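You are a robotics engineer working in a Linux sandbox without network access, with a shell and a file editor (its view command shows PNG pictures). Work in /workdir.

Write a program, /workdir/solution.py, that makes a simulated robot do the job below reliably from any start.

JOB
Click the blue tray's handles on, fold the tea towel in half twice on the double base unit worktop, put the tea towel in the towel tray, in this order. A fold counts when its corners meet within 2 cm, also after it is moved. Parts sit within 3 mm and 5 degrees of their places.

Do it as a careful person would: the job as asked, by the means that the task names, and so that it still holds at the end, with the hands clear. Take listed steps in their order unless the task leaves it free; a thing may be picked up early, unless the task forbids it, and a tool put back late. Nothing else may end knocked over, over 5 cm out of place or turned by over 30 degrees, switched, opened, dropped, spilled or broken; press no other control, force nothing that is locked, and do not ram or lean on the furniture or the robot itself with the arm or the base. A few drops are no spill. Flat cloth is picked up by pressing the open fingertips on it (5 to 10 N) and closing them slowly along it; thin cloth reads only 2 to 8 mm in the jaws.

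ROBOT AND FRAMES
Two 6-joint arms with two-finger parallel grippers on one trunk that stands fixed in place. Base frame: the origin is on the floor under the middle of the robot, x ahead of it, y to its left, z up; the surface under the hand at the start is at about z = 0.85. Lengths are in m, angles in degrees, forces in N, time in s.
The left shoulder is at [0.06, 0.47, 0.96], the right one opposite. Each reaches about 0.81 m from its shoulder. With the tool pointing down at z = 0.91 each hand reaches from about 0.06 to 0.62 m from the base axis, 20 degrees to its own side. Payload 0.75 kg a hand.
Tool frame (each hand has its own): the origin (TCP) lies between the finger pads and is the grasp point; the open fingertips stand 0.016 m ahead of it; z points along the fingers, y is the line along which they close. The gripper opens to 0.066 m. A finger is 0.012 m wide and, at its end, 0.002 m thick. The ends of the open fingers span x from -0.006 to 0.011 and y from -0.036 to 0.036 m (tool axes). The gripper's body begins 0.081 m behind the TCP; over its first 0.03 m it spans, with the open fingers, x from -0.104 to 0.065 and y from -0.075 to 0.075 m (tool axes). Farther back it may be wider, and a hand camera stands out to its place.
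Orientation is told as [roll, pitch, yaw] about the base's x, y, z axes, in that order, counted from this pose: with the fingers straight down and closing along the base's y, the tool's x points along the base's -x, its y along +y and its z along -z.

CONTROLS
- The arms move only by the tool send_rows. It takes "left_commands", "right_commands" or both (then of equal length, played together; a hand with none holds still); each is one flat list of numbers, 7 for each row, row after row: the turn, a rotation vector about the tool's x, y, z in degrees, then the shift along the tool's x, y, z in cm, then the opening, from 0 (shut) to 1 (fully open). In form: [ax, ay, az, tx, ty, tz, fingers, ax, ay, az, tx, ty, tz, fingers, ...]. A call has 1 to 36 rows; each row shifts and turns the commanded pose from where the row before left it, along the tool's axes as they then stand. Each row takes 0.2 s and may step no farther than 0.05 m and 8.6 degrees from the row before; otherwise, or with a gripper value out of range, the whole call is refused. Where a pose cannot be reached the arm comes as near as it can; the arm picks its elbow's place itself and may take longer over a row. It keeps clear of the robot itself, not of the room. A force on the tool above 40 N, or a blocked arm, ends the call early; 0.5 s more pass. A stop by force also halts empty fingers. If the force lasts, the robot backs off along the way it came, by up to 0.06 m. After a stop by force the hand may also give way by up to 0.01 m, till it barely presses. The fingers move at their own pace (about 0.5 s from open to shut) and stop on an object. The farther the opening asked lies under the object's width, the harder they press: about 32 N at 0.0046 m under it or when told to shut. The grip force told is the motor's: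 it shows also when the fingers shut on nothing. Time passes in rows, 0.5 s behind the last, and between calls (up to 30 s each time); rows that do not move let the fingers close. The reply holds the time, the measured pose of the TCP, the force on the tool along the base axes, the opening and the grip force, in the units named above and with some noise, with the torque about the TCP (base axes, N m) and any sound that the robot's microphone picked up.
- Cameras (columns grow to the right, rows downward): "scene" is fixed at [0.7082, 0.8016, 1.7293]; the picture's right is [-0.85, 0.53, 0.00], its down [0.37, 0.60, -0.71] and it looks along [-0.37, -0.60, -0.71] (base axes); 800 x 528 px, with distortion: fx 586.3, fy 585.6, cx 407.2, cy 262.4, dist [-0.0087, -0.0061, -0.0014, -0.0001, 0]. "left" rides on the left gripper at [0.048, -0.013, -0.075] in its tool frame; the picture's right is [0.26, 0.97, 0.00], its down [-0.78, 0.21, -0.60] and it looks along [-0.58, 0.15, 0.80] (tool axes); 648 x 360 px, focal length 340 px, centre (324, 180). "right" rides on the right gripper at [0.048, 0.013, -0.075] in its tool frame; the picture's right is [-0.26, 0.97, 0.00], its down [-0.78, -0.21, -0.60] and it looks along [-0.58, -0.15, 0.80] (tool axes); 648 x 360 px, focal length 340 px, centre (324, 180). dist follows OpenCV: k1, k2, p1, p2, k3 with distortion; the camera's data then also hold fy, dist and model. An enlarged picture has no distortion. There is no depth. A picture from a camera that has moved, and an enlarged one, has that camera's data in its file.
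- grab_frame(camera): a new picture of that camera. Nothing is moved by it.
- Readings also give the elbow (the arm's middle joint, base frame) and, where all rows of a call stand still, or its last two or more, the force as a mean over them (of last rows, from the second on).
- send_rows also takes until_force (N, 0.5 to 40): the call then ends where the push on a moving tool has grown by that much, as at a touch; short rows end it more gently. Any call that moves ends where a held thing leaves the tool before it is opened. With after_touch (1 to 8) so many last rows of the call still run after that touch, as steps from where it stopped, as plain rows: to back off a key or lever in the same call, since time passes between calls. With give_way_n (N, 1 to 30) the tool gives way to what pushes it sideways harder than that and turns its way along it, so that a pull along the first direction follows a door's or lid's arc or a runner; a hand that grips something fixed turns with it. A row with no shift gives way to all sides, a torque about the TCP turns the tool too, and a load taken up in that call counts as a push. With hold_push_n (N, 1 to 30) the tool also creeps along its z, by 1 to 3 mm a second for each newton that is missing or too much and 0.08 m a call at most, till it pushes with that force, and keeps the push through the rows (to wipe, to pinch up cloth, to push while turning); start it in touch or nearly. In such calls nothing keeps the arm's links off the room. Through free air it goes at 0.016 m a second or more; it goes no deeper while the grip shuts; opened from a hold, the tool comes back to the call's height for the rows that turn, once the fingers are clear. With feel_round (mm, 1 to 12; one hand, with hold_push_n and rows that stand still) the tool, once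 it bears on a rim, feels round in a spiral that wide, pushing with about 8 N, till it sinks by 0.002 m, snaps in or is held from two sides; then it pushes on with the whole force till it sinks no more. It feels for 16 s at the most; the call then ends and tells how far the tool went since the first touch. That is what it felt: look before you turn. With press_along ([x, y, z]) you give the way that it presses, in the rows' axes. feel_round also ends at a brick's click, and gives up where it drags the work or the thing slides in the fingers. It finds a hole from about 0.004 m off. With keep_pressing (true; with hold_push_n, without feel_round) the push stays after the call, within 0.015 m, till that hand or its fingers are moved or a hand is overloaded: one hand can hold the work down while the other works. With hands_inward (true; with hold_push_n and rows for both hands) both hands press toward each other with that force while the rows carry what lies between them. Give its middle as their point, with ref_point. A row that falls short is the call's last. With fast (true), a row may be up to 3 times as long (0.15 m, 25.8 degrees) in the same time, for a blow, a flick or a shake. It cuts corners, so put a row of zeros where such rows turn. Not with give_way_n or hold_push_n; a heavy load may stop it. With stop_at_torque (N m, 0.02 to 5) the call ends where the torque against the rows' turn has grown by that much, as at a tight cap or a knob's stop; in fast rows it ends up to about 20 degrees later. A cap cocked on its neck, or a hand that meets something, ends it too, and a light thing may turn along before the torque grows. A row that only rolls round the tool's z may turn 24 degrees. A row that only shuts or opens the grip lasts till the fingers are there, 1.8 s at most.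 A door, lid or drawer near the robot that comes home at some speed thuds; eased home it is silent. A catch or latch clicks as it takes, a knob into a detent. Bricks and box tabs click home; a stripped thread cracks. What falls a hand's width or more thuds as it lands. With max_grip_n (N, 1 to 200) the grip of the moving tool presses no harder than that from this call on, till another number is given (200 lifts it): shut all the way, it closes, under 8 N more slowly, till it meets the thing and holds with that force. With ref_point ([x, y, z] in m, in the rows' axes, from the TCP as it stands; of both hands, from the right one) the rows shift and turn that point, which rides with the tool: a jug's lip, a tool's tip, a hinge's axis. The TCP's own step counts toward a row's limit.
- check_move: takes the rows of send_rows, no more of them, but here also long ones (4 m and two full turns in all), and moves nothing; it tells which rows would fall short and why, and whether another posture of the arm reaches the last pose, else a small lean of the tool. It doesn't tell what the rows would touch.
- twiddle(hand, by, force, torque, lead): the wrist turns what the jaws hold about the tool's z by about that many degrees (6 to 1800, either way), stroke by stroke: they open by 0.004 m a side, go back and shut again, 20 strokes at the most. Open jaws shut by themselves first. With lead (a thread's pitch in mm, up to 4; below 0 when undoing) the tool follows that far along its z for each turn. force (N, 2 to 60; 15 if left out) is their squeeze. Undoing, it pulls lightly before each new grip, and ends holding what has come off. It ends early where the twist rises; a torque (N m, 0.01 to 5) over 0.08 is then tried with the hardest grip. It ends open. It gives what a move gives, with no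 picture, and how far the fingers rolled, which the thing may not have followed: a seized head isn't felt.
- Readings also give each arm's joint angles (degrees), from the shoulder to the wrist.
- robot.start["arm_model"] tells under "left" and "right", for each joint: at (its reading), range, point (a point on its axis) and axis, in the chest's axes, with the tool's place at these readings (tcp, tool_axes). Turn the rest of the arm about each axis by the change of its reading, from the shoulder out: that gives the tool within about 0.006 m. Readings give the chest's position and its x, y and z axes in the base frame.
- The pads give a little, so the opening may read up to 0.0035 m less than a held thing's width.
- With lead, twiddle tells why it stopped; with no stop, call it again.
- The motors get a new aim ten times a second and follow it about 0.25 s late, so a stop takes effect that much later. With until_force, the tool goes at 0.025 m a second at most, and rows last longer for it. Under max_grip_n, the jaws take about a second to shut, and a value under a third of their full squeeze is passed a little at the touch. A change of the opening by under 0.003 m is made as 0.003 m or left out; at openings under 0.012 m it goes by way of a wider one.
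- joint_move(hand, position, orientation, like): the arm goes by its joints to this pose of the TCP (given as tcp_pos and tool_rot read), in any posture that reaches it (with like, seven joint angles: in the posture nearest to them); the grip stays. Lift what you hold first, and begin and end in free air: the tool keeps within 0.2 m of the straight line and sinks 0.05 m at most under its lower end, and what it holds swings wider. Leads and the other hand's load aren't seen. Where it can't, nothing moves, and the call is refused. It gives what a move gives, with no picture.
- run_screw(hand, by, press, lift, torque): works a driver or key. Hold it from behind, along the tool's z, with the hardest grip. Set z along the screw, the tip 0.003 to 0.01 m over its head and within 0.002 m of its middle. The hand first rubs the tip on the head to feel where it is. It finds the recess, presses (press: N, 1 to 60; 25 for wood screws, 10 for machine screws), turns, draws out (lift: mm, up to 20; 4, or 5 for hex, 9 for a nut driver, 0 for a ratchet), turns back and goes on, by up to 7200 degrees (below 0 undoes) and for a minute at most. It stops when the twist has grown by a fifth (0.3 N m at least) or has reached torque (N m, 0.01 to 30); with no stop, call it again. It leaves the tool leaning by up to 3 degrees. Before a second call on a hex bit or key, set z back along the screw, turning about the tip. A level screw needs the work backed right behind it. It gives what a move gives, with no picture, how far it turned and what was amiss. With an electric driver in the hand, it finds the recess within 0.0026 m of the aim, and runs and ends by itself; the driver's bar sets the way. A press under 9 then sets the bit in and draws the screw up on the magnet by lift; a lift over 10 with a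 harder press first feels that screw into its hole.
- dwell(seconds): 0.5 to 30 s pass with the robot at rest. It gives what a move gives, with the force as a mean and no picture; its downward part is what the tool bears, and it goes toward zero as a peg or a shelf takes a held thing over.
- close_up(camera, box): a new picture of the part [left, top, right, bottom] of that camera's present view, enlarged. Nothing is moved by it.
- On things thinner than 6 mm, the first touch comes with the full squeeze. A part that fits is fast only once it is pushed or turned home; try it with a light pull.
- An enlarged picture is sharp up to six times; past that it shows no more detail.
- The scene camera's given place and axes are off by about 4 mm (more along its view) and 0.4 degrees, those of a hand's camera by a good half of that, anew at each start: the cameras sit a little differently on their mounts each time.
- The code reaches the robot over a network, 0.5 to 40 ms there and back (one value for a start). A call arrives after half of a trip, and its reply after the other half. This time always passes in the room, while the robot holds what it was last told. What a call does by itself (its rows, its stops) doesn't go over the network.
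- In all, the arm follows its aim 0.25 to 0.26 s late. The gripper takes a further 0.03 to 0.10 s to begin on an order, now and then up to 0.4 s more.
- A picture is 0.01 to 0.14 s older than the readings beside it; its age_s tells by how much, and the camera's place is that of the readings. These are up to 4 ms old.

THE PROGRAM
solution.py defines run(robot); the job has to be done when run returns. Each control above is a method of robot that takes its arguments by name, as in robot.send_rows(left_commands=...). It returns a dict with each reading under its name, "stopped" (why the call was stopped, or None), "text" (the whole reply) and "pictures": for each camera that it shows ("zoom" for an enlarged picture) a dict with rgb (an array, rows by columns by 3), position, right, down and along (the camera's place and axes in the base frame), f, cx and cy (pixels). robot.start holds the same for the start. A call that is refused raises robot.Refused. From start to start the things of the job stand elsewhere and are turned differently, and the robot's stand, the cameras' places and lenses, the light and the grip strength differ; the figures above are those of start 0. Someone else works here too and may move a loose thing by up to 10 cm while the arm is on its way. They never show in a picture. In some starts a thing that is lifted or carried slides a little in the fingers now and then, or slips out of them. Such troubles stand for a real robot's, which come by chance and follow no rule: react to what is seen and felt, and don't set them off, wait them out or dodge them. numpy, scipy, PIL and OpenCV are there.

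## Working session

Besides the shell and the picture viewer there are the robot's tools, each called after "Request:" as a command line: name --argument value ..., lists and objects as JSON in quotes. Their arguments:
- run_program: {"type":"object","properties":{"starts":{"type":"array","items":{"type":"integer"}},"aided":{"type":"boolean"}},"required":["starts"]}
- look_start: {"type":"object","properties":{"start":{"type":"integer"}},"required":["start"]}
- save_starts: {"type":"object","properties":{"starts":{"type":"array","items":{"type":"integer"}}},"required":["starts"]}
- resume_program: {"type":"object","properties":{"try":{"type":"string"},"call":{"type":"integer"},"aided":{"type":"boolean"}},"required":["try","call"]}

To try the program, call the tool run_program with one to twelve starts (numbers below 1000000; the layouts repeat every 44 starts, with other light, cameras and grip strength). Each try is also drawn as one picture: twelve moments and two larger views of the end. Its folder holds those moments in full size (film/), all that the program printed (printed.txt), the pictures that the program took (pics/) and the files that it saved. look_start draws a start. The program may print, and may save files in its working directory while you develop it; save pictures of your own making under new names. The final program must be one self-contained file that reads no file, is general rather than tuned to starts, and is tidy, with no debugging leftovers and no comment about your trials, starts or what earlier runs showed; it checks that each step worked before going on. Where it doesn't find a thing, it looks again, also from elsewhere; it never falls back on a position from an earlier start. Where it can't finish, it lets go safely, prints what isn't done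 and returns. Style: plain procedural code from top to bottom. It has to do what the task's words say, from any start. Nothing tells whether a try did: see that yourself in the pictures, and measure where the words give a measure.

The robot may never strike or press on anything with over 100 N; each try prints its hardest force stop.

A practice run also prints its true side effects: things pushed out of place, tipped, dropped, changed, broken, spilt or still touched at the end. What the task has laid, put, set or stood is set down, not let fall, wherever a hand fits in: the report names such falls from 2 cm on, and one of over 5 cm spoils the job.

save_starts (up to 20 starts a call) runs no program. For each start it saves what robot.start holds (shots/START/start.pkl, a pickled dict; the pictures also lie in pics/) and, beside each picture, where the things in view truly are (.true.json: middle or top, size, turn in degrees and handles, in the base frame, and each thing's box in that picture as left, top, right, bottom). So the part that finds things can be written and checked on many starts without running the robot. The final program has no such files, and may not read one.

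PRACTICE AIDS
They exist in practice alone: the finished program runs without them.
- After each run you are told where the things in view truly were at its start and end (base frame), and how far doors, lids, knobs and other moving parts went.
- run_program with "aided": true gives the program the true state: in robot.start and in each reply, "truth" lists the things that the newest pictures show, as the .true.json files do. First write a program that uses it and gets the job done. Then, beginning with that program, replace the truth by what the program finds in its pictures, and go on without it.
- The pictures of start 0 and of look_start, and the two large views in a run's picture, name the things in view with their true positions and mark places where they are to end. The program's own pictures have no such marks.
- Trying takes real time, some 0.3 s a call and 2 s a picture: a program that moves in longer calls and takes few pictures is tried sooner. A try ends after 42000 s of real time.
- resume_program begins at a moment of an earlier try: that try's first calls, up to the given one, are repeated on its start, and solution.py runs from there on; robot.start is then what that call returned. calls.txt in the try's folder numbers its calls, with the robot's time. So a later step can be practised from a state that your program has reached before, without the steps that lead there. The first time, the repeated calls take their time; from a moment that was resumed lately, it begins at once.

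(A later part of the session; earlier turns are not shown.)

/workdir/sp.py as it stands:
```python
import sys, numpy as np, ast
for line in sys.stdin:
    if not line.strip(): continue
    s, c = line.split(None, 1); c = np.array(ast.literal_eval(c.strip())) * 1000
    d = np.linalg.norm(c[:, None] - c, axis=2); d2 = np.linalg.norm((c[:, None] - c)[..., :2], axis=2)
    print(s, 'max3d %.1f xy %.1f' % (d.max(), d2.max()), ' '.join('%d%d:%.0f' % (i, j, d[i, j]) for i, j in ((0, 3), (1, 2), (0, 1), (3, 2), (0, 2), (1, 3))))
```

```bash
cd /workdir && cmp solution.py final_049.py && echo same && python sp.py <<'EOF'
4024 [[0.482, -0.207, 0.855], [0.47, -0.217, 0.86], [0.479, -0.211, 0.865], [0.475, -0.215, 0.855]]
4025 [[0.456, -0.252, 0.855], [0.45, -0.265, 0.86], [0.463, -0.261, 0.862], [0.454, -0.265, 0.855]]
4026 [[0.485, -0.248, 0.855], [0.479, -0.256, 0.86], [0.487, -0.252, 0.864], [0.478, -0.259, 0.855]]
4027 [[0.289, -0.182, 0.855], [0.295, -0.19, 0.86], [0.292, -0.178, 0.862], [0.299, -0.188, 0.855]]
4028 [[0.464, -0.182, 0.856], [0.454, -0.191, 0.86], [0.461, -0.183, 0.864], [0.457, -0.195, 0.855]]
4029 [[0.305, -0.184, 0.855], [0.319, -0.189, 0.86], [0.312, -0.181, 0.864], [0.316, -0.19, 0.855]]
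4030 [[0.483, -0.23, 0.855], [0.474, -0.24, 0.86], [0.483, -0.234, 0.865], [0.476, -0.242, 0.855]]
4031 [[0.506, -0.271, 0.855], [0.497, -0.281, 0.86], [0.507, -0.276, 0.864], [0.502, -0.283, 0.855]]
4032 [[0.463, -0.197, 0.855], [0.456, -0.209, 0.86], [0.465, -0.205, 0.865], [0.456, -0.208, 0.855]]
4033 [[0.458, -0.299, 0.855], [0.449, -0.311, 0.86], [0.458, -0.305, 0.863], [0.454, -0.31, 0.855]]
4034 [[0.475, -0.181, 0.855], [0.465, -0.187, 0.86], [0.471, -0.178, 0.863], [0.467, -0.193, 0.855]]
4035 [[0.473, -0.235, 0.855], [0.463, -0.244, 0.86], [0.469, -0.237, 0.864], [0.47, -0.247, 0.855]]
EOF
python - <<'EOF'
import numpy as np
# tray middle, tray turn, handle 1 (x, y, z, turn), handle 2
D = {
4024: ([0.388,-0.294],-96,[0.401,-0.167,0.913,-96],[0.376,-0.422,0.913,-96]),
4025: ([0.381,-0.347],-93,[0.388,-0.219,0.913,-94],[0.374,-0.474,0.913,-93]),
4026: ([0.398,-0.34],-90,[0.399,-0.212,0.913,-90],[0.397,-0.468,0.913,-90]),
4027: ([0.368,-0.269],172,[0.495,-0.286,0.913,172],[0.241,-0.252,0.913,172]),
4028: ([0.382,-0.272],-89,[0.38,-0.144,0.913,-89],[0.385,-0.4,0.913,-89]),
4029: ([0.395,-0.262],-179,[0.523,-0.259,0.913,-178],[0.267,-0.264,0.913,-179]),
4030: ([0.402,-0.327],-89,[0.399,-0.199,0.913,-89],[0.405,-0.455,0.913,-89]),
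4031: ([0.437,-0.371],-84,[0.423,-0.244,0.913,-83],[0.452,-0.499,0.913,-84]),
4032: ([0.383,-0.295],-91,[0.385,-0.167,0.913,-91],[0.382,-0.423,0.913,-91]),
4033: ([0.377,-0.388],-92,[0.38,-0.26,0.913,-91],[0.373,-0.516,0.913,-92]),
4034: ([0.381,-0.267],-93,[0.387,-0.139,0.913,-92],[0.375,-0.395,0.913,-93]),
4035: ([0.384,-0.327],-90,[0.384,-0.199,0.913,-90],[0.383,-0.455,0.913,-91]),
}
for s,(c,a,h1,h2) in D.items():
    u=np.array([np.cos(np.radians(a)),np.sin(np.radians(a))])
    e=[1000*np.linalg.norm(np.array(h[:2])-(np.array(c)+k*0.128*u)) for h,k in ((h1,-1),(h2,1))]
    print(s,'handles off seat (mm, from rounded figures): %.1f %.1f'%tuple(e),'turn',h1[3]-a,h2[3]-a)
EOF
for d in runs/050_start40*; do echo "== $d: $(wc -c < $d/printed.txt) bytes"; cat $d/printed.txt; done; ls runs/050_start4024 runs/050_start4024/film; cat endv.py
```

```text
same
4024 max3d 16.4 xy 15.6 03:11 12:12 01:16 32:11 02:11 13:7
4025 max3d 15.2 xy 14.3 03:13 12:14 01:15 32:12 02:13 13:6
4026 max3d 14.5 xy 13.0 03:13 12:10 01:11 32:15 02:10 13:6
4027 max3d 14.1 xy 12.4 03:12 12:13 01:11 32:14 02:9 13:7
4028 max3d 15.5 xy 14.8 03:15 12:11 01:14 32:16 02:9 13:7
4029 max3d 15.7 xy 14.9 03:13 12:11 01:16 32:13 02:12 13:6
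4030 max3d 14.6 xy 13.9 03:14 12:12 01:14 32:15 02:11 13:6
4031 max3d 14.4 xy 13.5 03:13 12:12 01:14 32:12 02:10 13:7
4032 max3d 14.8 xy 13.9 03:13 12:11 01:15 32:14 02:13 13:5
4033 max3d 15.8 xy 15.0 03:12 12:11 01:16 32:10 02:10 13:7
4034 max3d 17.5 xy 15.5 03:14 12:11 01:13 32:17 02:9 13:8
4035 max3d 14.4 xy 13.5 03:12 12:10 01:14 32:13 02:10 13:9
4024 handles off seat (mm, from rounded figures): 0.5 1.5 turn 0 0
4025 handles off seat (mm, from rounded figures): 0.3 0.9 turn -1 0
4026 handles off seat (mm, from rounded figures): 1.0 1.0 turn 0 0
4027 handles off seat (mm, from rounded figures): 0.9 0.9 turn 0 0
4028 handles off seat (mm, from rounded figures): 0.2 0.8 turn 0 0
4029 handles off seat (mm, from rounded figures): 0.8 0.2 turn 1 0
4030 handles off seat (mm, from rounded figures): 0.8 0.8 turn 0 0
4031 handles off seat (mm, from rounded figures): 0.7 1.8 turn 1 0
4032 handles off seat (mm, from rounded figures): 0.2 1.2 turn 0 0
4033 handles off seat (mm, from rounded figures): 1.5 0.5 turn 1 0
4034 handles off seat (mm, from rounded figures): 0.7 0.7 turn 1 0
4035 handles off seat (mm, from rounded figures): 0.0 1.0 turn 0 -1
== runs/050_start4024: 0 bytes
== runs/050_start4025: 0 bytes
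== runs/050_start4026: 0 bytes
== runs/050_start4027: 0 bytes
== runs/050_start4028: 0 bytes
== runs/050_start4029: 0 bytes
== runs/050_start4030: 0 bytes
== runs/050_start4031: 0 bytes
== runs/050_start4032: 0 bytes
== runs/050_start4033: 0 bytes
== runs/050_start4034: 0 bytes
== runs/050_start4035: 0 bytes
runs/050_start4024:
calls.txt
film
film.png
pics
printed.txt
solution.py

runs/050_start4024/film:
00_0s.png
01_17s.png
02_43s.png
03_62s.png
04_81s.png
05_98s.png
06_130s.png
07_154s.png
08_191s.png
09_226s.png
10_270s.png
11_306s.png
import pickle,glob,sys,numpy as np,cv2,importlib
import solution as S
tiles=[]
for d in sorted(sum([glob.glob('runs/%s_*'%a) for a in sys.argv[2:]],[])):
    m,K=pickle.load(open(d+'/kept.pkl','rb'))
    tag=sys.argv[1]
    idx=[i for i,k in enumerate(K) if k['tag']==tag]
    if not idx: continue
    i=idx[-1] if tag!='fold2' else idx[0];k=K[i]
    im=cv2.imread(glob.glob(d+'/k%03d_*'%i)[0])
    t=[t for t in k['truth'] if t['name']=='tea towel'][0]
    off=k['offset'] if k['offset'] is not None else 0
    c=np.array(t['own_corners'])+off; ctr=np.array(t['centre'])+off
    a=np.arctan2(*(c.mean(0)-ctr)[1::-1])-np.radians(39.5+10)
    R=np.array([[np.cos(a),-np.sin(a)],[np.sin(a),np.cos(a)]])
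    n=400;s=np.linspace(-0.135,0.135,n)
    G=np.stack(np.meshgrid(s,-s),-1)@R.T+ctr[:2]
    P=np.concatenate([G,np.full((n,n,1),c[:,2].mean()+0.002)],-1)
    px=S.project(k['pic'],P,k['camera'])
    o=cv2.remap(im,np.float32(px),None,cv2.INTER_LINEAR)
    for j,q in enumerate(c):
        u=(q[:2]-ctr[:2])@R; cv2.circle(o,(int((u[0]+.135)/.27*n),int((.135-u[1])/.27*n)),3,[(0,0,255),(0,255,0),(0,255,255),(255,0,255)][j],-1)
    cv2.putText(o,'%s %.0f'%(d[5:].replace('_start',' '),1000*np.linalg.norm(c[:,None]-c,axis=2).max()),(5,20),0,.6,(0,255,255),2)
    tiles.append(o)
while len(tiles)%4: tiles.append(tiles[0]*0)
cv2.imwrite('v/m.png',np.vstack([np.hstack(tiles[i:i+4]) for i in range(0,len(tiles),4)]))
```

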